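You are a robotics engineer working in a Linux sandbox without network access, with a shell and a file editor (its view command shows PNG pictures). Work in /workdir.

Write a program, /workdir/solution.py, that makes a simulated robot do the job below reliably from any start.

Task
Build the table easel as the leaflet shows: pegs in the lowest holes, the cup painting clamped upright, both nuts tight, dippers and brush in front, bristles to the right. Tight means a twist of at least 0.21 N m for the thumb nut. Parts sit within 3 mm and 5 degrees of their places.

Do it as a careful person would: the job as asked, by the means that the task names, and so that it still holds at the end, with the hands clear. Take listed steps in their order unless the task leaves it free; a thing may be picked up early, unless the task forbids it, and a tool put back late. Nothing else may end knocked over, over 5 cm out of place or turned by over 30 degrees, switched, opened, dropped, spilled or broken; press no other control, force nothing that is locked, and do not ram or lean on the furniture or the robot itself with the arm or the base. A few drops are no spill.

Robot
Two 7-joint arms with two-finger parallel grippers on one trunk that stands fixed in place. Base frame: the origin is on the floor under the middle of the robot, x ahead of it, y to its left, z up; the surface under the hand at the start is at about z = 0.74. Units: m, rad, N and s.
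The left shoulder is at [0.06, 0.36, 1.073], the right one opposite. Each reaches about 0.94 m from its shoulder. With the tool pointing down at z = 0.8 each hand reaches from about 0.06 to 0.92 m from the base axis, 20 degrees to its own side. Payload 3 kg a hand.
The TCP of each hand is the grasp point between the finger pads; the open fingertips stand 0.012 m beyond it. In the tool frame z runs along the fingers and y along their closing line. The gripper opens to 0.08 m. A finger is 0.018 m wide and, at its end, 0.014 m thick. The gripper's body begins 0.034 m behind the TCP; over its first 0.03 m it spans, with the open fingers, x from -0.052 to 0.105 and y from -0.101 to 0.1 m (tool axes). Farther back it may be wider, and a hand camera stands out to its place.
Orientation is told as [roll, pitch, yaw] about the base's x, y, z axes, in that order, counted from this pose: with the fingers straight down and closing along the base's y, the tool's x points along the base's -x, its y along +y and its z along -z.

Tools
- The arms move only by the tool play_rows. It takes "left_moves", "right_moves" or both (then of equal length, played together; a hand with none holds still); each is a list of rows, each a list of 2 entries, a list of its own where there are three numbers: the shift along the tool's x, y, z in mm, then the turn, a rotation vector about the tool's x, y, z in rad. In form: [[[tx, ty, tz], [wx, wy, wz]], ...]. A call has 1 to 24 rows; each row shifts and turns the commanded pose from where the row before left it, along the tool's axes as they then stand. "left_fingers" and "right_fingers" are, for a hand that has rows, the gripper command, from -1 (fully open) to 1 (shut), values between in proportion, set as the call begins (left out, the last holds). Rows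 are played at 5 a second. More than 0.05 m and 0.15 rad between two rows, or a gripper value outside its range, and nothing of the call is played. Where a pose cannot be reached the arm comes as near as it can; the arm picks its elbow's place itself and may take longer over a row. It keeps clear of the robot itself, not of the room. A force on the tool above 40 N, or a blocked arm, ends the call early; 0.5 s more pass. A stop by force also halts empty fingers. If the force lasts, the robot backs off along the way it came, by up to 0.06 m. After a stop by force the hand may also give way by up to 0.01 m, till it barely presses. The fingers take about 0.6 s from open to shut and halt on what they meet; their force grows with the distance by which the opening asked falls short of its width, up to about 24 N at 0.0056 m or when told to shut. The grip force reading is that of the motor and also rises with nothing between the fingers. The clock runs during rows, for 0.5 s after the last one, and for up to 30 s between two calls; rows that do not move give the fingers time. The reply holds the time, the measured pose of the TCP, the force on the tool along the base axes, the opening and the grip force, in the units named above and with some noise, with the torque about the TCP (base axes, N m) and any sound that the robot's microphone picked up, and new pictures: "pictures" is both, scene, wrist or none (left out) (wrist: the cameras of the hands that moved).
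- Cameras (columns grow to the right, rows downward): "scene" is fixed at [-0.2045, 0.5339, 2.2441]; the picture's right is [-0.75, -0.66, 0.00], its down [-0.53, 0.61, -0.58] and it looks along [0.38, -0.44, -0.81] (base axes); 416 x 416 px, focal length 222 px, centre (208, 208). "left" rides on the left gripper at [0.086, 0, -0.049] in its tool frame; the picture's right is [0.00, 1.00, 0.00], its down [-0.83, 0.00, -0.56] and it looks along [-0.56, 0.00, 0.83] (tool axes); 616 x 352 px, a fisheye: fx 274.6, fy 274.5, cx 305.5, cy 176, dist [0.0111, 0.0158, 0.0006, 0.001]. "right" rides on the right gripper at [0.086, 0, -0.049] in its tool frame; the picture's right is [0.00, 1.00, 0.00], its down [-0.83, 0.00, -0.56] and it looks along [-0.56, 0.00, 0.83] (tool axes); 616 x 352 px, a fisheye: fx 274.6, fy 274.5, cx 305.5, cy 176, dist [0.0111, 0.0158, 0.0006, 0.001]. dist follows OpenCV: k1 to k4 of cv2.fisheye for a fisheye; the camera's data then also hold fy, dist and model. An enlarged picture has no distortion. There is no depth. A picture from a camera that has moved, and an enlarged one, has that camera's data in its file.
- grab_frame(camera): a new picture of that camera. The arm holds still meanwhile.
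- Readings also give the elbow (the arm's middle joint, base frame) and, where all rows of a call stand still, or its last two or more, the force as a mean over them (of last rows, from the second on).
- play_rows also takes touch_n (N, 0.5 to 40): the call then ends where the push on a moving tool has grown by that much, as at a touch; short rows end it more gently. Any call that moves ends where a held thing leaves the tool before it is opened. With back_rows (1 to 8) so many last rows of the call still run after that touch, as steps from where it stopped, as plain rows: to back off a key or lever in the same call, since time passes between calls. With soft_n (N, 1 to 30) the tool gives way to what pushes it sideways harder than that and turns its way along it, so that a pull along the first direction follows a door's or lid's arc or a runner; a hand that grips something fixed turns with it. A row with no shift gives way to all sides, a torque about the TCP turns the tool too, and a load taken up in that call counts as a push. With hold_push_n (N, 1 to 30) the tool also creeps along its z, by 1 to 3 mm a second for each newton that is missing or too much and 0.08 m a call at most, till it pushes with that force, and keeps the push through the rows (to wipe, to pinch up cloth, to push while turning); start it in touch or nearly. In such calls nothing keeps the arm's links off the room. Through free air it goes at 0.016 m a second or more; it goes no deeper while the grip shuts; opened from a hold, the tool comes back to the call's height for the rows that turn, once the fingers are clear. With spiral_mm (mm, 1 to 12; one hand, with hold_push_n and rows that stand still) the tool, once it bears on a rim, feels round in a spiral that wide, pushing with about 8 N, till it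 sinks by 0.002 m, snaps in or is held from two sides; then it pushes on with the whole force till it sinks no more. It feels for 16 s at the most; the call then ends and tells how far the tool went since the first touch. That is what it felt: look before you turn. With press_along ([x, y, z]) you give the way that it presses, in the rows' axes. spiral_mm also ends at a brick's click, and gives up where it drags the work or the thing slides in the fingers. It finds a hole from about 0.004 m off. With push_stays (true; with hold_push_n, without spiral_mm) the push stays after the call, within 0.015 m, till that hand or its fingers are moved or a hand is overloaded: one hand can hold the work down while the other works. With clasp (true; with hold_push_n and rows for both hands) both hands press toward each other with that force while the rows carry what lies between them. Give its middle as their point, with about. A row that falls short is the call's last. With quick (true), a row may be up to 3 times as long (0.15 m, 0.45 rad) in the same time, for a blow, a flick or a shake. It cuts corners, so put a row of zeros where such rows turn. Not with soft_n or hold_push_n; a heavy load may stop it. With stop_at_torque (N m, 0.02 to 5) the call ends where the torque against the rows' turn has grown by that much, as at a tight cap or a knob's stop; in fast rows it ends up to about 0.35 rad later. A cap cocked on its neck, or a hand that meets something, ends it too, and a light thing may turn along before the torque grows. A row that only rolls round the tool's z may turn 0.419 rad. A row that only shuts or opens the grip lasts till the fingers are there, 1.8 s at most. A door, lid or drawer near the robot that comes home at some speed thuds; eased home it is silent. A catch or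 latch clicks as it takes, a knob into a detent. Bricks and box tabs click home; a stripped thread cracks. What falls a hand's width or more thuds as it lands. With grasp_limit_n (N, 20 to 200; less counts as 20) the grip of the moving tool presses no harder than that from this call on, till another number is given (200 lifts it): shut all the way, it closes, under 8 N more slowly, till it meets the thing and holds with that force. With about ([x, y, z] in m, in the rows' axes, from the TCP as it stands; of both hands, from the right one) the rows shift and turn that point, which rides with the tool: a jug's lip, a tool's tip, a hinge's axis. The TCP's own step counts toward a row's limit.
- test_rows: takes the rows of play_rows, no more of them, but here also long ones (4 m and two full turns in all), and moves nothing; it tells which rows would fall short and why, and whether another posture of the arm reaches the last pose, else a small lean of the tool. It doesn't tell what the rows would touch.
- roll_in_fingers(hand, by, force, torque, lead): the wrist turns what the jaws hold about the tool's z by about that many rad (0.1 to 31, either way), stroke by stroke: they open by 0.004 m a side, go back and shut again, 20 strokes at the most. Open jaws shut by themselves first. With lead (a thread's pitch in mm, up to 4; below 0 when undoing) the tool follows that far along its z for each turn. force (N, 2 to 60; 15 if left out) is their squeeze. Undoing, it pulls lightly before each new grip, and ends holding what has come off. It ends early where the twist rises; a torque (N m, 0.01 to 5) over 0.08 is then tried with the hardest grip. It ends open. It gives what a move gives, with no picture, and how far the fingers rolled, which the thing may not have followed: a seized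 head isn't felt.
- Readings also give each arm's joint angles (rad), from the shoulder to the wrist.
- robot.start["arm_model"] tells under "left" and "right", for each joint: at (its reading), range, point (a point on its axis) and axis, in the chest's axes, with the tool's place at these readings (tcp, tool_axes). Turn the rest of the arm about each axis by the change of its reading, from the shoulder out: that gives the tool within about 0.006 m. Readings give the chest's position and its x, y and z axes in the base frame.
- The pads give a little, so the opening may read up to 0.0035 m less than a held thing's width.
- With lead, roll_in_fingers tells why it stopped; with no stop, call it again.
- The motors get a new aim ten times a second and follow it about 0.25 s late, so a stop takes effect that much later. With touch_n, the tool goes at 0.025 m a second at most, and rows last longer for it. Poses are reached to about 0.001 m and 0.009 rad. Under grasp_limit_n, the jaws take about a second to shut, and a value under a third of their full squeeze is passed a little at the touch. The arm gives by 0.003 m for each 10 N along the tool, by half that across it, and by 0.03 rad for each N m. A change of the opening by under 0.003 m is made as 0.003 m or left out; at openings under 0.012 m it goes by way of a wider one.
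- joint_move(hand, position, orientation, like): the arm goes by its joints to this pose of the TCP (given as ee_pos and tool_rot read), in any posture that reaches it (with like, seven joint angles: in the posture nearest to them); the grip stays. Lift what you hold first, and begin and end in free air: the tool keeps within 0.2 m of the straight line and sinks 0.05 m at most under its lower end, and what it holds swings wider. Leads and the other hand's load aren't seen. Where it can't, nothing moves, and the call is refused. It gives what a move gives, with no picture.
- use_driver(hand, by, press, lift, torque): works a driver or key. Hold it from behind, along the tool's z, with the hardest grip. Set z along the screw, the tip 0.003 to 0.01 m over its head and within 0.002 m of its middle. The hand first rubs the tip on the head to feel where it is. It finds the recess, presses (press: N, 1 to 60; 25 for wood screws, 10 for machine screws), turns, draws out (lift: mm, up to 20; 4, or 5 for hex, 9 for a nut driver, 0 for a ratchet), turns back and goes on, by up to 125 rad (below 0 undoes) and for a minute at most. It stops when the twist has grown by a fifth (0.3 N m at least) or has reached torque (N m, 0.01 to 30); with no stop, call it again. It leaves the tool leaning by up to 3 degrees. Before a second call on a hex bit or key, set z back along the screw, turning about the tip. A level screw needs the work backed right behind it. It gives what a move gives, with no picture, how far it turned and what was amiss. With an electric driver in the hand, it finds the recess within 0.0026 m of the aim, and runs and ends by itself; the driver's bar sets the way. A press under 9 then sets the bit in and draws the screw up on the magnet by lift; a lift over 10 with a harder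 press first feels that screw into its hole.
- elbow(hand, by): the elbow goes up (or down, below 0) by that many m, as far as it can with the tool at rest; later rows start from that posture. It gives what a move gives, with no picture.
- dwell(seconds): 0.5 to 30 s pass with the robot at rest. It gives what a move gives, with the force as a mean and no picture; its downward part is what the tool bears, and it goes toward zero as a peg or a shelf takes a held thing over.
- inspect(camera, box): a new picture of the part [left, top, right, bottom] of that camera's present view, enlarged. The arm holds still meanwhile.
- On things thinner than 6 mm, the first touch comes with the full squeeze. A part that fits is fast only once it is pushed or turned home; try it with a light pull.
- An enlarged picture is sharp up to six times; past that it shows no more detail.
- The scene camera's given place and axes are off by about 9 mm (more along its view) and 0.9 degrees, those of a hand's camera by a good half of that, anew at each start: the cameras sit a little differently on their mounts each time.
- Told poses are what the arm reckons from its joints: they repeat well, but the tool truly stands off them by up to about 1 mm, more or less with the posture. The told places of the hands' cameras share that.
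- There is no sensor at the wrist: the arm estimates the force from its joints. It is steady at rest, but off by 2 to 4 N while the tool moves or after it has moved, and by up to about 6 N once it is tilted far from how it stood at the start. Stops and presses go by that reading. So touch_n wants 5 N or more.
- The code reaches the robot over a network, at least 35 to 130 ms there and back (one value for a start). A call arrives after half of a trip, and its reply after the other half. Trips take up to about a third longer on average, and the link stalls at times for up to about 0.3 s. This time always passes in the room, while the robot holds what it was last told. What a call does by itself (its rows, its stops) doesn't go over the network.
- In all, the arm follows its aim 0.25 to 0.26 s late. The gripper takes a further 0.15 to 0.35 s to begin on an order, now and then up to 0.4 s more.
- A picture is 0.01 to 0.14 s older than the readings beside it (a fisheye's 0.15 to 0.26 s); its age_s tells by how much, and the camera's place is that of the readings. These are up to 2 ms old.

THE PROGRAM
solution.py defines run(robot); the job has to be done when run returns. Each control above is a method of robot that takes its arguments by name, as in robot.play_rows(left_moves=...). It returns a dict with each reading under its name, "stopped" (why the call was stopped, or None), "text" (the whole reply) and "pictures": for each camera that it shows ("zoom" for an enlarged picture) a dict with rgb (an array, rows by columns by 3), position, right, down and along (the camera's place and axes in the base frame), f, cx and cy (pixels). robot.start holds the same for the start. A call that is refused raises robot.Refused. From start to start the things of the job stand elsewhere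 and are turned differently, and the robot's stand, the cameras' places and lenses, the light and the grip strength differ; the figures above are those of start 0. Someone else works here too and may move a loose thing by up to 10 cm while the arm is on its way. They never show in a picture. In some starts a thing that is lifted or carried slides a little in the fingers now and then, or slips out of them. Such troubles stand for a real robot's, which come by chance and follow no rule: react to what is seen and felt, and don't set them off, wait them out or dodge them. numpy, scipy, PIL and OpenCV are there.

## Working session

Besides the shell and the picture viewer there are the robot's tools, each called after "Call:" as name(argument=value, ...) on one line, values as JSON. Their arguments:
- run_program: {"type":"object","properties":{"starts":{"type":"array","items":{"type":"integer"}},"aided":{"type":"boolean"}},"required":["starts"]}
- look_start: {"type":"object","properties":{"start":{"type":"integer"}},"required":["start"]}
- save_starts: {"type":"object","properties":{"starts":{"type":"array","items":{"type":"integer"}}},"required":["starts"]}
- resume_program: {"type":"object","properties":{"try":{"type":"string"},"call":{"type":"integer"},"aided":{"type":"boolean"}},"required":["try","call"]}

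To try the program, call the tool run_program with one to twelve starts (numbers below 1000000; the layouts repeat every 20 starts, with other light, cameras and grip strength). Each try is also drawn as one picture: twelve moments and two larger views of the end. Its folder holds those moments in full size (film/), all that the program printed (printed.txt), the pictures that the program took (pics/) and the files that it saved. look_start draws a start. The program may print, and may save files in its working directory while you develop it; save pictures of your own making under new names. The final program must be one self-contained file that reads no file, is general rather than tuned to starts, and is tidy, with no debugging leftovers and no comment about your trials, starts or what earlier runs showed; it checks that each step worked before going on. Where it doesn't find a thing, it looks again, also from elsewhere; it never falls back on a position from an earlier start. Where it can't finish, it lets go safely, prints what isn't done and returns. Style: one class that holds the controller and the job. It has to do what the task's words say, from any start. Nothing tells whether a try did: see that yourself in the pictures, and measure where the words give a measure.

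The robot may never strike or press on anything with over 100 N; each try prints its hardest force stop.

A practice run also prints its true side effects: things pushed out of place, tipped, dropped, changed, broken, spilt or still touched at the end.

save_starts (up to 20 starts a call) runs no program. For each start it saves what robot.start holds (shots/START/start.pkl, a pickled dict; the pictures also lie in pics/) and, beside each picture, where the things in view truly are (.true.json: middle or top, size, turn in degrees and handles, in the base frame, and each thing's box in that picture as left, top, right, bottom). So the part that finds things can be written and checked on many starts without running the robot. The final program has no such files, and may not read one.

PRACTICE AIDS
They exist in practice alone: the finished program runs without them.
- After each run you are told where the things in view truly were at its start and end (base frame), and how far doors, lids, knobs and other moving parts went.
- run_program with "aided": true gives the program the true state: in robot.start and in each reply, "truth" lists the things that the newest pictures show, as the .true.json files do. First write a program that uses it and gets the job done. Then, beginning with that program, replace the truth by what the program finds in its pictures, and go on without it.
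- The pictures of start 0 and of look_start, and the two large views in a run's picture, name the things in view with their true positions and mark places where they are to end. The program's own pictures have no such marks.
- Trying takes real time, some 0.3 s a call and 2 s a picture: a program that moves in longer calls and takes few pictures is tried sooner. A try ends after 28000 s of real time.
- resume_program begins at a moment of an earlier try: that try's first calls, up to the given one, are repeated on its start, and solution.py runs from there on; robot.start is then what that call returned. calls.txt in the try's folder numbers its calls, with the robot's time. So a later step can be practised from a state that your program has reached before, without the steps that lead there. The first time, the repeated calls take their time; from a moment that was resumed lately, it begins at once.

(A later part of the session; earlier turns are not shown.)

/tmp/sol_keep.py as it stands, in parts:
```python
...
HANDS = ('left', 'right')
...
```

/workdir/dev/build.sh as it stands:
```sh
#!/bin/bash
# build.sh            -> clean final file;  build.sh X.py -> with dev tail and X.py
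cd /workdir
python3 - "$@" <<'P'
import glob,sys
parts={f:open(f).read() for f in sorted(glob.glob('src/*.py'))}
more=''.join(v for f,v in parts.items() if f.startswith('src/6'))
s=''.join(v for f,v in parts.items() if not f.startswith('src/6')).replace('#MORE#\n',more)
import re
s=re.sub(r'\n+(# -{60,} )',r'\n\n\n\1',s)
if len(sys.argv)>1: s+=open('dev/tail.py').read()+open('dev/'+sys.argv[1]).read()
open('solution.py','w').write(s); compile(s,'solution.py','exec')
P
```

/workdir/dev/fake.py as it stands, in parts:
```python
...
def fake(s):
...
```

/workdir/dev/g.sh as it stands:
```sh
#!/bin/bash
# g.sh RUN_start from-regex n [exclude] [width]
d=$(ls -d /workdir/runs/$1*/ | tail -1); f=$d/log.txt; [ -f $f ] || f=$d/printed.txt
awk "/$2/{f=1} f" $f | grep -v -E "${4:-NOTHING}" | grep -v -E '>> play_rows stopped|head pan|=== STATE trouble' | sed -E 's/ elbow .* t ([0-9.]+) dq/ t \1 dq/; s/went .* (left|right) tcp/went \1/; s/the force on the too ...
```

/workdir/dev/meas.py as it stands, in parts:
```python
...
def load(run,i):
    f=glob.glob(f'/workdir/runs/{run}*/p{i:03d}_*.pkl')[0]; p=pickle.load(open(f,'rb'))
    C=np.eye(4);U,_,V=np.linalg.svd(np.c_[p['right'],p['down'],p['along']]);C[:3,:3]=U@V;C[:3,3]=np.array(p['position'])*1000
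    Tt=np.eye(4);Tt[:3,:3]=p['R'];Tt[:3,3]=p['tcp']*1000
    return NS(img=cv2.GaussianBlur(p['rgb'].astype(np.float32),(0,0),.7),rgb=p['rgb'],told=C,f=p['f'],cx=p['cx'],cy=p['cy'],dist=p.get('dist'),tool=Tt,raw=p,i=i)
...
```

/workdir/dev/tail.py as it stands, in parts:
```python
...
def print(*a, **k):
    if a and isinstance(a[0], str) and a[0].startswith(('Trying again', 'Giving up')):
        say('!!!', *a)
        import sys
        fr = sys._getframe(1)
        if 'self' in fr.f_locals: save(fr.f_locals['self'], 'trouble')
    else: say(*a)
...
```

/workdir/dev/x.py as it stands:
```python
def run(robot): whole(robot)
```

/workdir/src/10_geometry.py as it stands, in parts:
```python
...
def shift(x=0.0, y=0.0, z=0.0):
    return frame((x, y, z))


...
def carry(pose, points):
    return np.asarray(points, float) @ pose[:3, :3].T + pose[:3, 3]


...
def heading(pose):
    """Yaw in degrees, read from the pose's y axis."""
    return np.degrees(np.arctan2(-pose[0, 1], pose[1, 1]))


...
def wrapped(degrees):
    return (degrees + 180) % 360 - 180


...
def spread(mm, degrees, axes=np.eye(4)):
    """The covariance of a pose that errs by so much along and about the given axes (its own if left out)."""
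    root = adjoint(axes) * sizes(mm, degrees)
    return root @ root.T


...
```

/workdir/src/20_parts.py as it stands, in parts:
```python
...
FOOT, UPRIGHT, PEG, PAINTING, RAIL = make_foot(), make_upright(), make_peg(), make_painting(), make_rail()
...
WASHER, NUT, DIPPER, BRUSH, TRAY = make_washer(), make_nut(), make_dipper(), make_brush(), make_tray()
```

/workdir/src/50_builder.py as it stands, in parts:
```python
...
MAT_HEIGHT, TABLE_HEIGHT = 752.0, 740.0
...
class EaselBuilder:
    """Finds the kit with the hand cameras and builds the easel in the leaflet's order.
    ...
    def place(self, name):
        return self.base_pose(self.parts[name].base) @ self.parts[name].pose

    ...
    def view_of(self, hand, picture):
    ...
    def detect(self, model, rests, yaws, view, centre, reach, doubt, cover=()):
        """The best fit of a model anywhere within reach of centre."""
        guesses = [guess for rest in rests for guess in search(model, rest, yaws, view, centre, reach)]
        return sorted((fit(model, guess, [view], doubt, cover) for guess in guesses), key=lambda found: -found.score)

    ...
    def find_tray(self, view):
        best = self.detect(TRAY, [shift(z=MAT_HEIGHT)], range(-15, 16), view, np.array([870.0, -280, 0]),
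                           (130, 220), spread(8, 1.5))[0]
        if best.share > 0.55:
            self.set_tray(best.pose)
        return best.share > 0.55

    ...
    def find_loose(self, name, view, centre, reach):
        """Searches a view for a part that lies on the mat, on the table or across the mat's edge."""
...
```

```bash
cd /workdir; cat > /tmp/t6.py <<'EOF'
exec(open('/workdir/dev/fake.py').read())
import sys
for s in eval(sys.argv[1]):
    t=fake(s);b=EaselBuilder(Record(start=pickle.load(open(f'/workdir/shots/{s}/start.pkl','rb'))))
    v={h:b.view_of(h,b.readings['pictures'][h]) for h in HANDS}
    best=b.detect(TRAY, [shift(z=MAT_HEIGHT)], range(-15, 16), v['right'], np.array([870.0, -280, 0]),(130, 220), spread(8, 1.5))
    ok=b.find_tray(v['right']);c=carry(b.tray,(-150,280,0))
    f=b.detect(FOOT,[shift(z=MAT_HEIGHT)],range(0,360,3),v['left'],c,(200,260),spread((5,5,3),(8,3,2)),v['left'].other)
    ok2=b.find_loose('foot',v['left'],c,(200,260))
    print(s,ok,np.array([best[0].share,best[0].score,best[1].score]),(b.tray-t.tray)[:2,3],ok2,np.array([x.score for x in f[:3]]),(b.place('foot')-t.place('foot'))[:3,3] if ok2 else '',round(wrapped(heading(b.place('foot'))-heading(t.place('foot')))) if ok2 else '',flush=True)
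EOF
ls shots; (python3 /tmp/t6.py 'range(0,10)' > /tmp/o1 2>&1 &  sleep 3; python3 /tmp/t6.py 'range(10,20)' > /tmp/o2 2>&1; wait); cat /tmp/o1 /tmp/o2; dev/build.sh x.py
```

```text
0
1
10
11
12
13
14
15
16
17
18
19
2
3
4
5
6
7
8
9
0 True [0.73 0.73 0.72] [-4.94 -5.94] True [0.84 0.5  0.43] [-5.62 -7.25  5.59] 0
1 True [0.77 0.75 0.75] [10.18 -7.04] True [0.83 0.56 0.47] [-1.65 -0.37  0.  ] 0
2 True [0.76 0.75 0.75] [-2.95 -3.08] True [0.77 0.45 0.4 ] [ 0.68  2.79 10.05] 0
3 True [0.76 0.74 0.74] [-5.61  6.17] True [0.76 0.45 0.39] [ 8.93 -2.37 -6.97] 0
4 True [0.73 0.72 0.72] [9.4  1.53] True [0.81 0.37 0.36] [ 5.42 -2.42  0.  ] 0
5 True [0.76 0.76 0.76] [2.59 1.06] True [0.71 0.4  0.35] [-6.96 -3.89  3.52] 0
6 True [0.69 0.68 0.67] [-1.12  0.83] True [0.84 0.44 0.44] [5.46 0.59 0.  ] 0
7 True [0.74 0.74 0.35] [-7.07  2.12] True [0.81 0.5  0.42] [ 0.59 -5.71  0.  ] 0
8 True [0.72 0.7  0.7 ] [ 0.67 -1.97] True [0.87 0.48 0.37] [ 2.26  3.86 -8.08] -1
9 True [0.69 0.68 0.68] [ 1.23 -9.38] True [0.75 0.42 0.42] [ 4.73 -4.63  0.  ] -1
10 True [0.76 0.75 0.75] [ 0.87 -3.6 ] True [0.75 0.49 0.35] [-0.61  0.56 -7.87] 0
11 True [0.72 0.69 0.37] [0.27 6.72] True [0.78 0.49 0.47] [0.32 0.32 0.  ] 0
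12 True [0.7  0.7  0.69] [0.45 5.18] True [0.84 0.48 0.39] [-4.71  6.43  0.  ] 0
13 True [0.82 0.81 0.8 ] [-5.07 -5.83] True [0.79 0.43 0.38] [ -0.97  -1.96 -12.  ] 1
14 True [0.74 0.74 0.74] [ 3.2  -2.05] True [0.84 0.51 0.3 ] [ 3.12 -3.6   0.  ] -1
15 True [0.81 0.78 0.78] [0.38 2.03] True [0.77 0.45 0.35] [-5.23  1.68  4.81] 0
16 True [0.73 0.73 0.73] [-8.08 -3.65] True [0.77 0.44 0.33] [-5.45  2.04  7.6 ] 0
17 True [0.71 0.71 0.71] [0.59 4.19] True [0.8  0.45 0.42] [-2.13 -6.31 -3.  ] 0
18 True [0.69 0.68 0.68] [ 5.01 -5.28] True [0.67 0.44 0.35] [-2.26  0.8   3.12] 0
19 True [0.74 0.72 0.72] [4.19 2.11] True [0.67 0.47 0.39] [1.07 2.52 7.07] 0
```

Call:
run_program(starts=[42,44,46,47,48,50,51,52,54,55,57,58])

```text
start 42: the program ran to its end; ended at 1261 s after 549 calls; force stops 0; side effects: none; picture: runs/040_start42/film.png
truly, at the start (base frame, m): easel foot middle [0.795, -0.076, 0.771], turned 82.0 degrees; easel upright middle [0.884, 0.305, 0.877], turned -90.0 degrees; ledge peg middle [0.812, -0.255, 0.768], turned -90.0 degrees; thick washer middle [0.811, -0.385, 0.763], turned -90.0 degrees; small steel dipper middle [0.737, -0.365, 0.767], turned 15.0 degrees; easel upright middle [0.885, 0.205, 0.877], turned -90.0 degrees; ledge peg middle [0.812, -0.315, 0.768], turned -90.0 degrees; thick washer middle [0.812, -0.445, 0.763], turned -90.0 degrees; small steel dipper middle [0.727, -0.446, 0.767], turned -90.0 degrees; dark easel ledge middle [0.594, 0.204, 0.761], turned -72.0 degrees; small cup painting middle [0.896, -0.355, 0.817], turned -90.0 degrees; easel clamp bar middle [0.746, 0.24, 0.761], turned -90.0 degrees; easel head rail middle [0.817, 0.24, 0.758], turned -90.0 degrees; black study brush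 middle [0.646, -0.346, 0.768], turned -90.0 degrees; thumb nut middle [0.735, -0.272, 0.76], turned -169.0 degrees; thumb nut middle [0.726, -0.316, 0.76], turned -90.0 degrees
truly, at the end (base frame, m): easel foot middle [0.683, -0.043, 0.771], turned -75.0 degrees; easel upright middle [0.689, 0.062, 0.877], turned -75.0 degrees; ledge peg middle [0.736, -0.132, 0.801], turned -75.0 degrees; thick washer middle [0.742, -0.131, 0.984], turned -1.0 degrees; small steel dipper middle [0.643, -0.013, 0.773], turned 60.0 degrees; easel upright middle [0.742, -0.131, 0.877], turned -75.0 degrees; ledge peg middle [0.681, 0.06, 0.8], turned -75.0 degrees; thick washer middle [0.689, 0.062, 0.984], turned 34.0 degrees; small steel dipper middle [0.665, -0.09, 0.773], turned -75.0 degrees; dark easel ledge middle [0.706, -0.037, 0.818], turned -75.0 degrees; small cup painting middle [0.702, -0.039, 0.876], turned -75.0 degrees; easel clamp bar middle [0.707, -0.036, 0.944], turned -75.0 degrees; easel head rail middle [0.715, -0.035, 0.977], turned -75.0 degrees; black study brush middle [0.619, -0.063, 0.79], turned -74.0 degrees; thumb nut middle [0.689, 0.062, 0.994], turned -178.0 degrees; thumb nut middle [0.742, -0.131, 0.994], turned -126.0 degrees
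[83] !!! Trying again: the right upright stopped 24 mm short.
[547] The easel is built.

start 44: the program ran to its end; ended at 1248 s after 529 calls; force stops 0; side effects: none; picture: runs/040_start44/film.png
truly, at the start (base frame, m): easel foot middle [0.674, 0.066, 0.771], turned -121.0 degrees; easel upright middle [0.88, 0.402, 0.877], turned -92.0 degrees; ledge peg middle [0.787, -0.155, 0.768], turned -92.0 degrees; thick washer middle [0.783, -0.285, 0.763], turned -92.0 degrees; small steel dipper middle [0.698, -0.282, 0.767], turned -92.0 degrees; easel upright middle [0.877, 0.302, 0.877], turned -92.0 degrees; ledge peg middle [0.785, -0.215, 0.768], turned -92.0 degrees; thick washer middle [0.781, -0.345, 0.763], turned -92.0 degrees; small steel dipper middle [0.696, -0.342, 0.767], turned -92.0 degrees; dark easel ledge middle [0.591, 0.396, 0.759], turned 88.0 degrees; small cup painting middle [0.868, -0.258, 0.817], turned -92.0 degrees; easel clamp bar middle [0.745, 0.382, 0.761], turned 90.0 degrees; easel head rail middle [0.811, 0.339, 0.758], turned -92.0 degrees; black study brush middle [0.619, -0.24, 0.768], turned -92.0 degrees; thumb nut middle [0.702, -0.153, 0.76], turned -92.0 degrees; thumb nut middle [0.7, -0.213, 0.76], turned -92.0 degrees
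truly, at the end (base frame, m): easel foot middle [0.665, 0.041, 0.771], turned -62.0 degrees; easel upright middle [0.648, 0.145, 0.877], turned 118.0 degrees; ledge peg middle [0.737, -0.035, 0.801], turned -61.0 degrees; thick washer middle [0.742, -0.032, 0.984], turned -79.0 degrees; small steel dipper middle [0.619, 0.062, 0.773], turned -64.0 degrees; easel upright middle [0.743, -0.031, 0.877], turned -62.0 degrees; ledge peg middle [0.641, 0.141, 0.8], turned -62.0 degrees; thick washer middle [0.647, 0.145, 0.984], turned -45.0 degrees; small steel dipper middle [0.657, -0.008, 0.773], turned -34.0 degrees; dark easel ledge middle [0.686, 0.052, 0.818], turned -62.0 degrees; small cup painting middle [0.681, 0.05, 0.876], turned -62.0 degrees; easel clamp bar middle [0.687, 0.053, 0.944], turned -62.0 degrees; easel head rail middle [0.694, 0.057, 0.977], turned -62.0 degrees; black study brush middle [0.606, 0.008, 0.79], turned -62.0 degrees; thumb nut middle [0.742, -0.031, 0.994], turned -87.0 degrees; thumb nut middle [0.647, 0.145, 0.994], turned -72.0 degrees
[527] The easel is built.

start 46: the program ran to its end; ended at 1359 s after 537 calls; force stops 0; side effects: none; picture: runs/040_start46/film.png
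truly, at the start (base frame, m): easel foot middle [0.735, -0.038, 0.771], turned 130.0 degrees; easel upright middle [0.894, 0.327, 0.877], turned -94.0 degrees; ledge peg middle [0.785, -0.228, 0.768], turned -94.0 degrees; thick washer middle [0.777, -0.357, 0.763], turned -94.0 degrees; small steel dipper middle [0.692, -0.352, 0.767], turned -94.0 degrees; easel upright middle [0.888, 0.227, 0.877], turned -94.0 degrees; ledge peg middle [0.782, -0.287, 0.768], turned -94.0 degrees; thick washer middle [0.773, -0.417, 0.763], turned -94.0 degrees; small steel dipper middle [0.674, -0.415, 0.767], turned -159.0 degrees; dark easel ledge middle [0.604, 0.324, 0.76], turned -90.0 degrees; small cup painting middle [0.863, -0.332, 0.817], turned -94.0 degrees; easel clamp bar middle [0.751, 0.27, 0.761], turned -94.0 degrees; easel head rail middle [0.823, 0.266, 0.758], turned -94.0 degrees; black study brush middle [0.614, -0.307, 0.768], turned -94.0 degrees; thumb nut middle [0.7, -0.222, 0.76], turned -94.0 degrees; thumb nut middle [0.696, -0.282, 0.76], turned -94.0 degrees
truly, at the end (base frame, m): easel foot middle [0.67, 0.01, 0.771], turned -94.0 degrees; easel upright middle [0.713, 0.107, 0.878], turned -94.0 degrees; ledge peg middle [0.691, -0.091, 0.801], turned -94.0 degrees; thick washer middle [0.699, -0.092, 0.984], turned -65.0 degrees; small steel dipper middle [0.642, 0.053, 0.773], turned -68.0 degrees; easel upright middle [0.699, -0.092, 0.878], turned -94.0 degrees; ledge peg middle [0.703, 0.108, 0.801], turned -93.0 degrees; thick washer middle [0.713, 0.107, 0.984], turned -40.0 degrees; small steel dipper middle [0.638, -0.028, 0.773], turned -119.0 degrees; dark easel ledge middle [0.695, 0.008, 0.818], turned -94.0 degrees;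 small cup painting middle [0.69, 0.009, 0.876], turned -94.0 degrees; easel clamp bar middle [0.698, 0.008, 0.944], turned -94.0 degrees; easel head rail middle [0.707, 0.007, 0.977], turned -94.0 degrees; black study brush middle [0.602, 0.013, 0.79], turned -94.0 degrees; thumb nut middle [0.714, 0.107, 0.994], turned -87.0 degrees; thumb nut middle [0.7, -0.092, 0.994], turned -74.0 degrees
[484] !!! Trying again: the left dipper stopped 8 mm short.
[535] The easel is built.

start 47: the program ran to its end; ended at 1381 s after 528 calls; force stops 0; side effects: none; picture: runs/040_start47/film.png
truly, at the start (base frame, m): easel foot middle [0.764, -0.029, 0.771], turned -88.0 degrees; easel upright middle [0.885, 0.37, 0.877], turned -90.0 degrees; ledge peg middle [0.811, -0.19, 0.768], turned -90.0 degrees; thick washer middle [0.81, -0.32, 0.763], turned -90.0 degrees; small steel dipper middle [0.725, -0.32, 0.767], turned -90.0 degrees; easel upright middle [0.885, 0.27, 0.877], turned -90.0 degrees; ledge peg middle [0.81, -0.25, 0.768], turned -90.0 degrees; thick washer middle [0.81, -0.38, 0.763], turned -90.0 degrees; small steel dipper middle [0.725, -0.38, 0.767], turned -90.0 degrees; dark easel ledge middle [0.615, 0.395, 0.763], turned 57.0 degrees; small cup painting middle [0.895, -0.29, 0.817], turned -90.0 degrees; easel clamp bar middle [0.747, 0.305, 0.761], turned -90.0 degrees; easel head rail middle [0.823, 0.453, 0.757], turned -79.0 degrees; black study brush middle [0.645, -0.28, 0.768], turned -90.0 degrees; thumb nut middle [0.725, -0.19, 0.76], turned -90.0 degrees; thumb nut middle [0.705, -0.267, 0.76], turned 149.0 degrees
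truly, at the end (base frame, m): easel foot middle [0.684, 0.021, 0.771], turned -75.0 degrees; easel upright middle [0.692, 0.127, 0.877], turned -75.0 degrees; ledge peg middle [0.736, -0.068, 0.801], turned -76.0 degrees; thick washer middle [0.741, -0.067, 0.984], turned 14.0 degrees; small steel dipper middle [0.645, 0.053, 0.773], turned -61.0 degrees; easel upright middle [0.742, -0.067, 0.877], turned -75.0 degrees; ledge peg middle [0.684, 0.125, 0.8], turned -75.0 degrees; thick washer middle [0.691, 0.127, 0.984], turned -48.0 degrees; small steel dipper middle [0.665, -0.024, 0.773], turned -75.0 degrees; dark easel ledge middle [0.707, 0.028, 0.818], turned -75.0 degrees; small cup painting middle [0.701, 0.028, 0.876], turned -75.0 degrees; easel clamp bar middle [0.709, 0.028, 0.944], turned -75.0 degrees; easel head rail middle [0.716, 0.03, 0.977], turned -75.0 degrees; black study brush middle [0.62, 0.004, 0.79], turned -75.0 degrees; thumb nut middle [0.742, -0.067, 0.994], turned -112.0 degrees; thumb nut middle [0.691, 0.127, 0.994], turned -140.0 degrees
[526] The easel is built.

start 48: the program ran to its end; ended at 1201 s after 499 calls; force stops 0; side effects: none; picture: runs/040_start48/film.png
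truly, at the start (base frame, m): easel foot middle [0.662, 0.032, 0.771], turned 131.0 degrees; easel upright middle [0.877, 0.406, 0.877], turned -90.0 degrees; ledge peg middle [0.804, -0.154, 0.768], turned -90.0 degrees; thick washer middle [0.804, -0.284, 0.763], turned -90.0 degrees; small steel dipper middle [0.719, -0.285, 0.767], turned -90.0 degrees; easel upright middle [0.877, 0.306, 0.877], turned -90.0 degrees; ledge peg middle [0.804, -0.214, 0.768], turned -90.0 degrees; thick washer middle [0.804, -0.344, 0.763], turned -90.0 degrees; small steel dipper middle [0.717, -0.361, 0.767], turned -22.0 degrees; dark easel ledge middle [0.651, 0.34, 0.763], turned -90.0 degrees; small cup painting middle [0.889, -0.254, 0.817], turned -90.0 degrees; easel clamp bar middle [0.739, 0.34, 0.761], turned -90.0 degrees; easel head rail middle [0.81, 0.341, 0.758], turned -90.0 degrees; black study brush middle [0.639, -0.245, 0.768], turned -90.0 degrees; thumb nut middle [0.718, -0.155, 0.76], turned -90.0 degrees; thumb nut middle [0.706, -0.222, 0.76], turned 29.0 degrees
truly, at the end (base frame, m): easel foot middle [0.673, 0.037, 0.771], turned -60.0 degrees; easel upright middle [0.653, 0.141, 0.877], turned 120.0 degrees; ledge peg middle [0.747, -0.036, 0.801], turned -59.0 degrees; thick washer middle [0.752, -0.033, 0.984], turned -137.0 degrees; small steel dipper middle [0.627, 0.057, 0.773], turned -90.0 degrees; easel upright middle [0.753, -0.032, 0.877], turned -60.0 degrees; ledge peg middle [0.645, 0.136, 0.8], turned -61.0 degrees; thick washer middle [0.652, 0.141, 0.984], turned -81.0 degrees; small steel dipper middle [0.668, -0.012, 0.773], turned 38.0 degrees; dark easel ledge middle [0.694, 0.049, 0.818], turned -60.0 degrees; small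 cup painting middle [0.688, 0.046, 0.876], turned -60.0 degrees; easel clamp bar middle [0.695, 0.049, 0.943], turned -60.0 degrees; easel head rail middle [0.703, 0.054, 0.977], turned -60.0 degrees; black study brush middle [0.616, 0.003, 0.79], turned -60.0 degrees; thumb nut middle [0.752, -0.033, 0.994], turned -83.0 degrees; thumb nut middle [0.652, 0.14, 0.994], turned 23.0 degrees
[497] The easel is built.

start 50: the program ran to its end; ended at 683 s after 378 calls; force stops 0; side effects: none; picture: runs/040_start50/film.png
truly, at the start (base frame, m): easel foot middle [0.676, -0.012, 0.771], turned 13.0 degrees; easel upright middle [0.893, 0.382, 0.877], turned -94.0 degrees; ledge peg middle [0.775, -0.171, 0.768], turned -94.0 degrees; thick washer middle [0.764, -0.3, 0.763], turned -94.0 degrees; small steel dipper middle [0.68, -0.294, 0.767], turned -94.0 degrees; easel upright middle [0.885, 0.282, 0.877], turned -94.0 degrees; ledge peg middle [0.77, -0.23, 0.768], turned -94.0 degrees; thick washer middle [0.76, -0.36, 0.763], turned -94.0 degrees; small steel dipper middle [0.675, -0.353, 0.767], turned -94.0 degrees; dark easel ledge middle [0.661, 0.3, 0.763], turned 76.0 degrees; small cup painting middle [0.851, -0.277, 0.817], turned -94.0 degrees; easel clamp bar middle [0.749, 0.328, 0.761], turned -94.0 degrees; easel head rail middle [0.821, 0.322, 0.758], turned -94.0 degrees; black study brush middle [0.603, -0.248, 0.768], turned -94.0 degrees; thumb nut middle [0.672, -0.165, 0.76], turned -2.0 degrees; thumb nut middle [0.685, -0.224, 0.76], turned -94.0 degrees
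truly, at the end (base frame, m): easel foot middle [0.665, 0.032, 0.771], turned -64.0 degrees; easel upright middle [0.653, 0.137, 0.877], turned 116.0 degrees; ledge peg middle [0.733, -0.047, 0.801], turned -64.0 degrees; thick washer middle [0.738, -0.043, 0.984], turned -170.0 degrees; small steel dipper middle [0.68, -0.294, 0.767], turned -94.0 degrees; easel upright middle [0.739, -0.044, 0.877], turned -64.0 degrees; ledge peg middle [0.646, 0.134, 0.801], turned -65.0 degrees; thick washer middle [0.76, -0.36, 0.763], turned -94.0 degrees; small steel dipper middle [0.675, -0.353, 0.767], turned -94.0 degrees; dark easel ledge middle [0.686, 0.042, 0.818], turned -64.0 degrees; small cup painting middle [0.68, 0.038, 0.876], turned -64.0 degrees; easel clamp bar middle [0.688, 0.043, 0.943], turned -64.0 degrees; easel head rail middle [0.696, 0.046, 0.977], turned 115.0 degrees; black study brush middle [0.603, -0.248, 0.768], turned -94.0 degrees; thumb nut middle [0.672, -0.165, 0.76], turned -2.0 degrees; thumb nut middle [0.685, -0.224, 0.76], turned -94.0 degrees
[352] !!! Trying again: the right washer is not where it was put.
[376] !!! Trying again: no hand can bring the right washer to its seat.
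[376] !!! Trying again: no hand can bring the right washer to its seat.
[376] !!! Trying again: no hand can bring the right washer to its seat.
[376] !!! Trying again: no hand can bring the right washer to its seat.
[376] !!! Trying again: no hand can bring the right washer to its seat.
[376] !!! Trying again: no hand can bring the right washer to its seat.
[376] !!! Giving up: no hand can bring the right washer to its seat. Not done: right washer, left washer, right nut, left nut, right dipper, left dipper, brush.

start 51: the program ran to its end; ended at 539 s after 276 calls; force stops 0; side effects: none; picture: runs/040_start51/film.png
truly, at the start (base frame, m): easel foot middle [0.793, -0.036, 0.771], turned -1.0 degrees; easel upright middle [0.88, 0.397, 0.877], turned -90.0 degrees; ledge peg middle [0.808, -0.164, 0.768], turned -90.0 degrees; thick washer middle [0.808, -0.294, 0.763], turned -90.0 degrees; small steel dipper middle [0.723, -0.294, 0.767], turned -90.0 degrees; easel upright middle [0.88, 0.297, 0.877], turned -90.0 degrees; ledge peg middle [0.808, -0.224, 0.768], turned -90.0 degrees; thick washer middle [0.808, -0.354, 0.763], turned -90.0 degrees; small steel dipper middle [0.723, -0.354, 0.767], turned -90.0 degrees; dark easel ledge middle [0.647, 0.254, 0.763], turned 9.0 degrees; small cup painting middle [0.893, -0.263, 0.817], turned -90.0 degrees; easel clamp bar middle [0.74, 0.454, 0.761], turned -89.0 degrees; easel head rail middle [0.813, 0.331, 0.758], turned -90.0 degrees; black study brush middle [0.643, -0.254, 0.768], turned -90.0 degrees; thumb nut middle [0.706, -0.156, 0.76], turned 26.0 degrees; thumb nut middle [0.718, -0.241, 0.76], turned -99.0 degrees
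truly, at the end (base frame, m): easel foot middle [0.68, 0.026, 0.771], turned -59.0 degrees; easel upright middle [0.658, 0.13, 0.877], turned 121.0 degrees; ledge peg middle [0.754, -0.046, 0.801], turned -60.0 degrees; thick washer middle [0.808, -0.294, 0.763], turned -90.0 degrees; small steel dipper middle [0.723, -0.294, 0.767], turned -90.0 degrees; easel upright middle [0.76, -0.042, 0.877], turned -59.0 degrees; ledge peg middle [0.652, 0.126, 0.801], turned -60.0 degrees; thick washer middle [0.808, -0.354, 0.763], turned -90.0 degrees; small steel dipper middle [0.723, -0.354, 0.767], turned -90.0 degrees; dark easel ledge middle [0.7, 0.038, 0.818], turned -59.0 degrees; small cup painting middle [0.694, 0.034, 0.876], turned -59.0 degrees; easel clamp bar middle [0.702, 0.039, 0.943], turned -59.0 degrees; easel head rail middle [0.813, 0.331, 0.758], turned -90.0 degrees; black study brush middle [0.643, -0.254, 0.768], turned -90.0 degrees; thumb nut middle [0.706, -0.156, 0.76], turned 26.0 degrees; thumb nut middle [0.718, -0.241, 0.76], turned -99.0 degrees
[274] !!! Trying again: no hand can bring the rail to its seat.
[274] !!! Trying again: no hand can bring the rail to its seat.
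[274] !!! Trying again: no hand can bring the rail to its seat.
[274] !!! Trying again: no hand can bring the rail to its seat.
[274] !!! Trying again: no hand can bring the rail to its seat.
[274] !!! Trying again: no hand can bring the rail to its seat.
[274] !!! Trying again: no hand can bring the rail to its seat.
[274] !!! Giving up: no hand can bring the rail to its seat. Not done: rail, right washer, left washer, right nut, left nut, right dipper, left dipper, brush.

start 52: the program ran to its end; ended at 566 s after 291 calls; force stops 0; side effects: none; picture: runs/040_start52/film.png
truly, at the start (base frame, m): easel foot middle [0.731, 0.076, 0.771], turned 144.0 degrees; easel upright middle [0.904, 0.444, 0.877], turned -93.0 degrees; ledge peg middle [0.796, -0.11, 0.768], turned -93.0 degrees; thick washer middle [0.788, -0.24, 0.763], turned -93.0 degrees; small steel dipper middle [0.703, -0.235, 0.767], turned -93.0 degrees; easel upright middle [0.898, 0.345, 0.877], turned -93.0 degrees; ledge peg middle [0.793, -0.17, 0.768], turned -93.0 degrees; thick washer middle [0.785, -0.3, 0.763], turned -93.0 degrees; small steel dipper middle [0.7, -0.295, 0.767], turned -93.0 degrees; dark easel ledge middle [0.632, 0.413, 0.763], turned 106.0 degrees; small cup painting middle [0.875, -0.215, 0.817], turned -93.0 degrees; easel clamp bar middle [0.762, 0.388, 0.761], turned -93.0 degrees; easel head rail middle [0.833, 0.383, 0.758], turned -93.0 degrees; black study brush middle [0.626, -0.19, 0.768], turned -93.0 degrees; thumb nut middle [0.731, -0.11, 0.76], turned 31.0 degrees; thumb nut middle [0.708, -0.165, 0.76], turned -93.0 degrees
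truly, at the end (base frame, m): easel foot middle [0.681, 0.086, 0.771], turned -63.0 degrees; easel upright middle [0.666, 0.191, 0.877], turned 117.0 degrees; thick washer middle [0.788, -0.24, 0.763], turned -93.0 degrees; small steel dipper middle [0.703, -0.235, 0.767], turned -93.0 degrees; easel upright middle [0.757, 0.013, 0.877], turned -63.0 degrees; thick washer middle [0.785, -0.3, 0.763], turned -93.0 degrees; small steel dipper middle [0.7, -0.295, 0.767], turned -93.0 degrees; dark easel ledge middle [0.702, 0.097, 0.818], turned -63.0 degrees; small cup painting middle [0.696, 0.095, 0.876], turned -63.0 degrees; easel clamp bar middle [0.704, 0.098, 0.944], turned -63.0 degrees; easel head rail middle [0.776, 0.41, 0.758], turned -95.0 degrees; black study brush middle [0.626, -0.19, 0.768], turned -93.0 degrees; thumb nut middle [0.731, -0.11, 0.76], turned 30.0 degrees; thumb nut middle [0.708, -0.165, 0.76], turned -93.0 degrees
[79] !!! Trying again: the right upright stopped 28 mm short.
[287] !!! Trying again: the rail is not where it was.
[289] !!! Trying again: no hand can bring the rail to its seat.
[289] !!! Trying again: no hand can bring the rail to its seat.
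[289] !!! Trying again: no hand can bring the rail to its seat.
[289] !!! Trying again: no hand can bring the rail to its seat.
[289] !!! Trying again: no hand can bring the rail to its seat.
[289] !!! Trying again: no hand can bring the rail to its seat.
[289] !!! Giving up: no hand can bring the rail to its seat. Not done: rail, right washer, left washer, right nut, left nut, right dipper, left dipper, brush.

start 54: the program ran to its end; ended at 1208 s after 525 calls; force stops 0; side effects: none; picture: runs/040_start54/film.png
truly, at the start (base frame, m): easel foot middle [0.727, 0.058, 0.771], turned 13.0 degrees; easel upright middle [0.86, 0.471, 0.877], turned -87.0 degrees; ledge peg middle [0.815, -0.092, 0.768], turned -87.0 degrees; thick washer middle [0.821, -0.222, 0.763], turned -87.0 degrees; small steel dipper middle [0.736, -0.226, 0.767], turned -87.0 degrees; easel upright middle [0.866, 0.371, 0.877], turned -87.0 degrees; ledge peg middle [0.818, -0.152, 0.768], turned -87.0 degrees; thick washer middle [0.824, -0.282, 0.763], turned -87.0 degrees; small steel dipper middle [0.739, -0.286, 0.767], turned -87.0 degrees; dark easel ledge middle [0.617, 0.373, 0.763], turned 80.0 degrees; small cup painting middle [0.904, -0.188, 0.817], turned -87.0 degrees; easel clamp bar middle [0.726, 0.399, 0.761], turned -87.0 degrees; easel head rail middle [0.807, 0.295, 0.758], turned -87.0 degrees; black study brush middle [0.654, -0.19, 0.768], turned -87.0 degrees; thumb nut middle [0.729, -0.096, 0.76], turned -87.0 degrees; thumb nut middle [0.722, -0.158, 0.76], turned -88.0 degrees
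truly, at the end (base frame, m): easel foot middle [0.677, 0.092, 0.771], turned -57.0 degrees; easel upright middle [0.651, 0.194, 0.877], turned 123.0 degrees; ledge peg middle [0.755, 0.024, 0.801], turned -57.0 degrees; thick washer middle [0.761, 0.028, 0.984], turned -102.0 degrees; small steel dipper middle [0.674, 0.042, 0.773], turned -69.0 degrees; easel upright middle [0.761, 0.028, 0.877], turned -57.0 degrees; ledge peg middle [0.644, 0.189, 0.8], turned -56.0 degrees; thick washer middle [0.65, 0.194, 0.984], turned -118.0 degrees; small steel dipper middle [0.63, 0.109, 0.773], turned -54.0 degrees; dark easel ledge middle [0.697, 0.105, 0.818], turned -57.0 degrees; small cup painting middle [0.692, 0.101, 0.876], turned -57.0 degrees; easel clamp bar middle [0.699, 0.106, 0.943], turned -57.0 degrees; easel head rail middle [0.706, 0.111, 0.977], turned -56.0 degrees; black study brush middle [0.622, 0.055, 0.79], turned -57.0 degrees; thumb nut middle [0.76, 0.027, 0.994], turned -80.0 degrees; thumb nut middle [0.65, 0.194, 0.994], turned -62.0 degrees
[230] !!! Trying again: the painting stopped 3 mm short.
[443] !!! Trying again: the right dipper is not where it was.
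[522] The easel is built.

start 55: the program ran to its end; ended at 1249 s after 527 calls; force stops 0; side effects: none; picture: runs/040_start55/film.png
truly, at the start (base frame, m): easel foot middle [0.76, 0.067, 0.771], turned -37.0 degrees; easel upright middle [0.893, 0.4, 0.877], turned -93.0 degrees; ledge peg middle [0.79, -0.156, 0.768], turned -93.0 degrees; thick washer middle [0.783, -0.286, 0.763], turned -93.0 degrees; small steel dipper middle [0.698, -0.281, 0.767], turned -93.0 degrees; easel upright middle [0.888, 0.3, 0.877], turned -93.0 degrees; ledge peg middle [0.787, -0.216, 0.768], turned -93.0 degrees; thick washer middle [0.78, -0.345, 0.763], turned -93.0 degrees; small steel dipper middle [0.695, -0.341, 0.767], turned -93.0 degrees; dark easel ledge middle [0.664, 0.346, 0.763], turned -93.0 degrees; small cup painting middle [0.869, -0.26, 0.817], turned -93.0 degrees; easel clamp bar middle [0.751, 0.342, 0.761], turned -93.0 degrees; easel head rail middle [0.823, 0.338, 0.758], turned -93.0 degrees; black study brush middle [0.62, -0.237, 0.768], turned -93.0 degrees; thumb nut middle [0.705, -0.151, 0.76], turned -93.0 degrees; thumb nut middle [0.702, -0.211, 0.76], turned -93.0 degrees
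truly, at the end (base frame, m): easel foot middle [0.674, 0.044, 0.771], turned -63.0 degrees; easel upright middle [0.66, 0.148, 0.877], turned 117.0 degrees; ledge peg middle [0.744, -0.033, 0.801], turned -62.0 degrees; thick washer middle [0.749, -0.03, 0.984], turned -3.0 degrees; small steel dipper middle [0.629, 0.066, 0.773], turned -38.0 degrees; easel upright middle [0.75, -0.03, 0.877], turned -63.0 degrees; thick washer middle [0.659, 0.148, 0.984], turned -93.0 degrees; small steel dipper middle [0.665, -0.006, 0.773], turned -35.0 degrees; dark easel ledge middle [0.695, 0.055, 0.818], turned -63.0 degrees; small cup painting middle [0.691, 0.053, 0.876], turned -63.0 degrees; easel clamp bar middle [0.697, 0.055, 0.944], turned -63.0 degrees; easel head rail middle [0.704, 0.059, 0.977], turned 117.0 degrees; black study brush middle [0.614, 0.012, 0.79], turned -63.0 degrees; thumb nut middle [0.659, 0.148, 0.994], turned -69.0 degrees; thumb nut middle [0.749, -0.03, 0.994], turned -88.0 degrees
[453] !!! Trying again: the left dipper is not where it was.
[524] The easel is built.

start 57: the program ran to its end; ended at 1216 s after 505 calls; force stops 0; side effects: none; picture: runs/040_start57/film.png
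truly, at the start (base frame, m): easel foot middle [0.676, -0.033, 0.771], turned -103.0 degrees; easel upright middle [0.888, 0.354, 0.877], turned -90.0 degrees; ledge peg middle [0.809, -0.206, 0.768], turned -90.0 degrees; thick washer middle [0.807, -0.336, 0.763], turned -90.0 degrees; small steel dipper middle [0.722, -0.335, 0.767], turned -90.0 degrees; easel upright middle [0.887, 0.254, 0.877], turned -90.0 degrees; ledge peg middle [0.809, -0.266, 0.768], turned -90.0 degrees; thick washer middle [0.807, -0.396, 0.763], turned -90.0 degrees; small steel dipper middle [0.723, -0.407, 0.767], turned -45.0 degrees; dark easel ledge middle [0.617, 0.318, 0.763], turned -116.0 degrees; small cup painting middle [0.893, -0.307, 0.817], turned -90.0 degrees; easel clamp bar middle [0.749, 0.29, 0.761], turned -90.0 degrees; easel head rail middle [0.82, 0.289, 0.758], turned -90.0 degrees; black study brush middle [0.643, -0.295, 0.768], turned -90.0 degrees; thumb nut middle [0.723, -0.205, 0.76], turned -90.0 degrees; thumb nut middle [0.723, -0.265, 0.76], turned -90.0 degrees
truly, at the end (base frame, m): easel foot middle [0.682, 0.028, 0.771], turned -60.0 degrees; easel upright middle [0.663, 0.132, 0.877], turned 120.0 degrees; ledge peg middle [0.755, -0.045, 0.801], turned -60.0 degrees; thick washer middle [0.762, -0.042, 0.984], turned -75.0 degrees; small steel dipper middle [0.636, 0.048, 0.773], turned -94.0 degrees; easel upright middle [0.762, -0.041, 0.877], turned -60.0 degrees; ledge peg middle [0.656, 0.128, 0.801], turned -60.0 degrees; thick washer middle [0.663, 0.132, 0.984], turned -36.0 degrees; small steel dipper middle [0.675, -0.022, 0.773], turned 15.0 degrees; dark easel ledge middle [0.703, 0.04, 0.818], turned -60.0 degrees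; small cup painting middle [0.699, 0.037, 0.876], turned -60.0 degrees; easel clamp bar middle [0.705, 0.041, 0.944], turned -60.0 degrees; easel head rail middle [0.713, 0.045, 0.977], turned -61.0 degrees; black study brush middle [0.624, -0.007, 0.79], turned -61.0 degrees; thumb nut middle [0.663, 0.132, 0.994], turned -69.0 degrees; thumb nut middle [0.762, -0.041, 0.994], turned -82.0 degrees
[230] !!! Trying again: the clamp is not where it was.
[503] The easel is built.

start 58: the program ran to its end; ended at 1307 s after 548 calls; force stops 0; side effects: none; picture: runs/040_start58/film.png
truly, at the start (base frame, m): easel foot middle [0.673, 0.016, 0.771], turned 23.0 degrees; easel upright middle [0.866, 0.398, 0.877], turned -93.0 degrees; ledge peg middle [0.765, -0.158, 0.768], turned -93.0 degrees; thick washer middle [0.758, -0.288, 0.763], turned -93.0 degrees; small steel dipper middle [0.673, -0.284, 0.767], turned -93.0 degrees; easel upright middle [0.861, 0.298, 0.877], turned -93.0 degrees; ledge peg middle [0.762, -0.218, 0.768], turned -93.0 degrees; thick washer middle [0.755, -0.348, 0.763], turned -93.0 degrees; small steel dipper middle [0.671, -0.344, 0.767], turned -93.0 degrees; dark easel ledge middle [0.596, 0.382, 0.763], turned -114.0 degrees; small cup painting middle [0.845, -0.262, 0.817], turned -93.0 degrees; easel clamp bar middle [0.725, 0.339, 0.761], turned -93.0 degrees; easel head rail middle [0.796, 0.336, 0.758], turned -93.0 degrees; black study brush middle [0.595, -0.24, 0.768], turned -93.0 degrees; thumb nut middle [0.662, -0.155, 0.76], turned 8.0 degrees; thumb nut middle [0.677, -0.214, 0.76], turned -93.0 degrees
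truly, at the end (base frame, m): easel foot middle [0.65, 0.042, 0.771], turned -62.0 degrees; easel upright middle [0.635, 0.147, 0.877], turned 117.0 degrees; ledge peg middle [0.72, -0.034, 0.801], turned -62.0 degrees; thick washer middle [0.727, -0.03, 0.984], turned 13.0 degrees; small steel dipper middle [0.605, 0.064, 0.773], turned -110.0 degrees; easel upright middle [0.727, -0.03, 0.877], turned -62.0 degrees; ledge peg middle [0.627, 0.143, 0.801], turned -61.0 degrees; thick washer middle [0.635, 0.147, 0.984], turned -47.0 degrees; small steel dipper middle [0.641, -0.008, 0.773], turned -111.0 degrees; dark easel ledge middle [0.671, 0.054, 0.818], turned -62.0 degrees; small cup painting middle [0.669, 0.051, 0.876], turned -62.0 degrees; easel clamp bar middle [0.673, 0.054, 0.944], turned -62.0 degrees; easel head rail middle [0.681, 0.058, 0.977], turned -62.0 degrees; black study brush middle [0.591, 0.011, 0.79], turned -63.0 degrees; thumb nut middle [0.727, -0.03, 0.994], turned 13.0 degrees; thumb nut middle [0.635, 0.147, 0.994], turned -74.0 degrees
[197] !!! Trying again: the ledge stopped 2 mm short.
[544] The easel is built.
```

```bash
cd /workdir; cp solution.py dev/sol_040.py; dev/g.sh 040_start50 'TAKE right washer' 90 'fit v|went' 200
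```

```text
[324] TAKE right washer right 1.9 [ 763.89 -301.16 771.38] [ 0. -10. 10.61] opening 34
[326] obs right washer [ 765.24 -301.56 761.9 ] [-0.29 -0.07 10.61]
[327] play right {'right_fingers': 0.15000000000000002} to [ 758.67 -302.59 800.82] err [ 0.33 0.39 -0.42] [-1.26 7.66 -5.62] F [0.7 1.6 1. ] w 34.3
[328] play right {'touch_n': 7} to [ 763.85 -301.77 771.28] err [-0.55 -0.13 0.32] [-1.26 7.66 -5.62] F [-0.7 0.5 1.3] w 34.3
[329] fingers right 0 20.7 23.7 F [-1.7 2. 0.2]
[330] play right {} to [ 763.85 -301.77 791.28] err [0.05 0.37 0.52] [-1.26 7.66 -5.62] F [ 0.5 1.6 -0.8] w 20.7
[330] PUT right washer
[334] play right {} to [ 739.23 -43.53 1019.18] err [0.27 0.23 0.32] [-4.59 -0.66 2.15] F [ 0.6 -0.2 2.2] w 20.7
[335] obs right washer [ 740.41 -44.97 1010.38] [ 0.12 -0.19 -64.4 ]
[335] obs right upright [738.85 -44.76 756.68] [-0.03 0.07 25.68]
[335] gap [1.49 3.01 1.16] off [ 1. -1.01 26.7 ]
[337] obs right washer [ 740.48 -45.12 1010.32] [ 0.13 -0.18 -64.52]
[337] obs right upright [739.38 -44.81 756.63] [-0. -0. 25.68]
[337] gap [0.48 1.33 0.6 ] off [ 0.87 -0.77 26.69]
[340] obs right washer [ 740.58 -44.51 1009.72] [ 0.13 -0.14 -64.4 ]
[340] obs right upright [739.5 -44.62 756.77] [ 0.04 -0.01 25.67]
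[340] gap [0.43 0.65 0.39] off [ 1.09 -0.22 25.94]
[340] INHAND right washer [-0.59 0.34 0.18 -0.01 -0.08 0.01]
[341] play right {} to [ 738.55 -43.6 1017.36] err [0.95 0.6 0.34] [-2.28 4.97 10.51] F [ 1.1 -0.5 2.1] w 20.7
[342] slide right {} by [-0.95 -0.64 -4.33] left [0.45 0.56 0.17] F [0.2 0.8 1.1] w 20.7
[343] slide right {'touch_n': 6} by [ 0.44 0.58 -13.83] left [ 0.54 -0.32 0.27] F [1.5 0.4 0.6] w 20.7
[344] fingers right 34 33.7 0.0 F [1.5 0.5 0.9]
[345] slide right {} by [ 0.54 -0.34 35.27] left [0.24 0.06 0.17] F [-0.5 -0.4 0. ] w 33.7
[345] gap [3.71 3. 2.26] off [ 0. -0. 0.]
[348] obs right washer [739.5 -44.77 983.77] [ 0.04 -0.01 25.67]
[348] obs right upright [739.57 -44.57 756.77] [ 0.02 0.26 25.67]
[348] gap [3.71 3. 2.26] off [-1.18 -0.07 -0. ]
[350] obs right washer [739.5 -44.77 983.77] [ 0.04 -0.01 25.67]
[350] obs right upright [739.57 -44.57 756.77] [ 0.02 0.26 25.67]
[350] gap [3.71 3. 2.26] off [-1.18 -0.07 -0. ]
[352] obs right washer [739.5 -44.77 983.77] [ 0.04 -0.01 25.67]
[352] obs right upright [739.52 -44.6 756.77] [ 0.02 0.07 25.67]
[352] !!! Trying again: the right washer is not where it was put.
[352] SEEK right washer [739.5 -44.77 983.77] [ 0.04 -0.01 25.67]
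[356] detect [0.37 0.33 0.31 0.3 0.27 0.27]
[356] detect [0.39 0.35 0.32 0.29 0.25 0.25]
[356] found right washer NOT
[359] fingers right 80.0 79.9 0.0 F [-0.8 -0.6 -1. ]
[360] detect [0.46 0.37 0.35 0.33 0.28 0.27]
[360] detect [0.41 0.38 0.38 0.32 0.28 0.26]
[360] found right washer NOT
[363] detect [0.22 0.19 0.18 0.17 0.16 0.15]
[363] detect [0.24 0.2 0.18 0.17 0.16 0.15]
[363] found right washer NOT
[366] detect [0.36 0.31 0.3 0.28 0.27 0.23]
[366] detect [0.37 0.36 0.34 0.33 0.27 0.26]
[366] found right washer NOT
[368] detect [0.37 0.35 0.34 0.31 0.28 0.28]
[368] detect [0.35 0.35 0.34 0.33 0.28 0.26]
[368] found right washer NOT
[370] detect [0.46 0.41 0.39 0.36 0.29 0.27]
[370] detect [0.48 0.43 0.38 0.35 0.26 0.25]
[370] found right washer NOT
[372] detect [0.37 0.35 0.27 0.24 0.17 0.15]
[372] detect [0.36 0.34 0.3 0.22 0.18 0.16]
[372] found right washer NOT
[374] detect [0.37 0.34 0.29 0.29 0.23 0.13]
[374] detect [0.36 0.32 0.29 0.26 0.25 0.15]
[374] found right washer NOT
[376] detect [0.7 0.44 0.35 0.3 0.28 0.26]
[376] found right washer [ 764.09 -362.11 752. ] [ 0. 0. -0.01]
[376] sought right washer loose [ 764.09 -362.11 752. ] [ 0. 0. -0.01]
[376] !!! Trying again: no hand can bring the right washer to its seat.
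[376] !!! Trying again: no hand can bring the right washer to its seat.
[376] !!! Trying again: no hand can bring the right washer to its seat.
[376] !!! Trying again: no hand can bring the right washer to its seat.
[376] !!! Trying again: no hand can bring the right washer to its seat.
[376] !!! Trying again: no hand can bring the right washer to its seat.
[376] !!! Giving up: no hand can bring the right washer to its seat. Not done: right washer, left washer, right nut, left nut, right dipper, left dipper, brush.
```

```bash
cd /workdir; grep -h INHAND runs/040*/log.txt | awk '{print}' | python3 -c "
import sys,re,numpy as np,collections
D=collections.defaultdict(list)
for l in sys.stdin:
    m=re.match(r'\[\d+\]\s+INHAND (.*?) \[(.*)\]',l);D[m[1].split()[-1]].append(np.array(m[2].split(),float))
np.set_printoptions(precision=1,suppress=True)
for k,v in D.items(): v=np.array(v);print(k,len(v),'rms',np.sqrt((v**2).mean(0)),'max',np.abs(v).max(0))
"; grep -c "left the tool" runs/040*/log.txt; grep -h ">>" runs/040*/log.txt | sed -E 's/^\[[0-9]+\] +//; s/[-0-9.]+/N/g' | sort | uniq -c | sort -rn | head -30
```

```text
upright 26 rms [1.6 0.5 1.4 0.1 0.3 0.2] max [4.2 1.3 4.3 0.2 1.  0.6]
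peg 24 rms [0.7 0.2 0.6 0.  0.6 0.1] max [1.8 0.4 1.2 0.  1.8 0.4]
ledge 13 rms [0.9 0.4 1.4 0.4 0.2 0.3] max [1.6 0.8 2.8 0.9 0.4 0.7]
painting 13 rms [1.4 0.3 4.7 0.3 0.4 0.1] max [ 4.   0.5 11.5  0.9  0.8  0.3]
clamp 12 rms [1.  0.4 1.7 0.2 1.5 0.2] max [1.9 1.1 4.  0.5 4.5 0.4]
rail 10 rms [1.6 0.5 1.  0.1 0.6 0.2] max [3.9 0.8 2.5 0.2 2.  0.4]
washer 19 rms [0.6 0.1 0.7 0.  0.4 0. ] max [1.1 0.3 1.9 0.  0.9 0. ]
nut 18 rms [0.9 0.1 0.8 0.  0.5 0. ] max [1.4 0.2 1.7 0.1 0.7 0.1]
dipper 19 rms [0.8 0.3 1.1 0.  0.8 0. ] max [2.4 0.5 2.7 0.1 1.9 0.1]
brush 9 rms [1.4 0.3 0.7 0.  0.9 0.2] max [2.8 0.8 1.1 0.  1.4 0.3]
runs/040_start42/log.txt:0
runs/040_start44/log.txt:0
runs/040_start46/log.txt:0
runs/040_start47/log.txt:0
runs/040_start48/log.txt:0
runs/040_start50/log.txt:0
runs/040_start51/log.txt:0
runs/040_start52/log.txt:0
runs/040_start54/log.txt:0
runs/040_start55/log.txt:0
runs/040_start57/log.txt:0
runs/040_start58/log.txt:0
    150 >> play_rows head pan, tilt: [N, N]
     72 >> joint_move head pan, tilt: [N, N]
     60 >> play_rows stopped in row N (right hand): the force on the tool changed by as much as was asked; the commanded pose now lies on the row's line, as far along as the tool got
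     59 >> roll_in_fingers strokes: N
     59 >> roll_in_fingers fingers rolled: N
     57 >> play_rows stopped in row N (left hand): the force on the tool changed by as much as was asked; the commanded pose now lies on the row's line, as far along as the tool got
     18 >> roll_in_fingers stopped: the twist at the wrist rose to the torque asked for
      3 >> play_rows the right forearm leant on something, up to N N
```

```bash
cd /workdir; dev/g.sh 040_start50 '^\[345\]' 20 'went|obs' 200;  grep -B3 -A3 "leant on" runs/040*/log.txt | cut -c1-250
```

```text
[345] slide right {} by [ 0.54 -0.34 35.27] left [0.24 0.06 0.17] F [-0.5 -0.4 0. ] w 33.7
[345] gap [3.71 3. 2.26] off [ 0. -0. 0.]
[348] fit v67 WASHER share 0.00 score 0.00 n 0 change [0. 0. 0. 0. 0. 0.]
[348] fit v67 UPRIGHT share 0.64 score 0.57 n 30 change [-0.09 -0.47 0. 0.16 0.45 0. ]
[348] gap [3.71 3. 2.26] off [-1.18 -0.07 -0. ]
[350] fit v68 WASHER share 0.00 score 0.00 n 0 change [0. 0. 0. 0. 0. 0.]
[350] fit v68 UPRIGHT share 0.51 score 0.51 n 30 change [ 0.07 -1.07 0. 0.58 0.03 -0. ]
[350] gap [3.71 3. 2.26] off [-1.18 -0.07 -0. ]
[352] fit v69 WASHER share 0.00 score 0.00 n 0 change [0. 0. 0. 0. 0. 0.]
[352] fit v69 UPRIGHT share 0.77 score 0.64 n 30 change [ 0.16 -0.4 0. 0.18 -0.31 -0. ]
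[352] !!! Trying again: the right washer is not where it was put.
[352] SEEK right washer [739.5 -44.77 983.77] [ 0.04 -0.01 25.67]
[354] fit v70 WASHER share 0.00 score 0.00 n 0 change [0. 0. 0. 0. 0. 0.]
[356] detect [0.37 0.33 0.31 0.3 0.27 0.27]
[356] detect [0.39 0.35 0.32 0.29 0.25 0.25]
[356] found right washer NOT
[359] fingers right 80.0 79.9 0.0 F [-0.8 -0.6 -1. ]
[360] detect [0.46 0.37 0.35 0.33 0.28 0.27]
[360] detect [0.41 0.38 0.38 0.32 0.28 0.26]
[360] found right washer NOT
runs/040_start42/log.txt-[486]    fit v91 DIPPER share 0.73 score 0.69 n 226 change [-0.45 -0.3   0.47 -0.15  0.69  0.  ]
runs/040_start42/log.txt-[486]    obs left dipper [ 837.6  -185.27  752.13] [-0.07  0.54 90.28]
runs/040_start42/log.txt-[487]    play right {'right_fingers': -0.1499999999999999} to [ 837.6  -199.53  808.98] err [-0.5  -0.07 -0.68] [ 0.09 -1.73 -3.69] F [-0.2 -0.2 -1. ] w 46.1
runs/040_start42/log.txt:[488]    >> play_rows the right forearm leant on something, up to 13 N
runs/040_start42/log.txt-[488]    play right {'touch_n': 7} to [ 837.58 -187.11  781.68] err [ 0.32 -1.39  0.52] [ 1.92 -1.73 -1.87] F [ 1.9 -1.2  0.2] w 46.1
runs/040_start42/log.txt:[489]    >> play_rows the right forearm leant on something, up to 9 N
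runs/040_start42/log.txt-[489]    fingers right 0 34.9 39.3 F [ 1.8 -0.3 -1.4]
runs/040_start42/log.txt:[490]    >> play_rows the right forearm leant on something, up to 9 N
runs/040_start42/log.txt-[490]    play right {} to [ 837.58 -187.11  811.68] err [ 0.02  0.81 -0.38] [ 0.69  4.26 -4.63] F [ 0.7  0.  -4.1] w 34.9
runs/040_start42/log.txt-[490] PUT left dipper
runs/040_start42/log.txt-[491]    went [(606, 113, 881), (410, 403, 1123)] left tcp [ 409.  404. 1123.] tw 38 lean 0.00 elbow [ -66.  344. 1374.] side -0 q [-0.13 -0.65  0.    2.55  0.    1.24 -0.12] t 1166.5 dq 0.0
```

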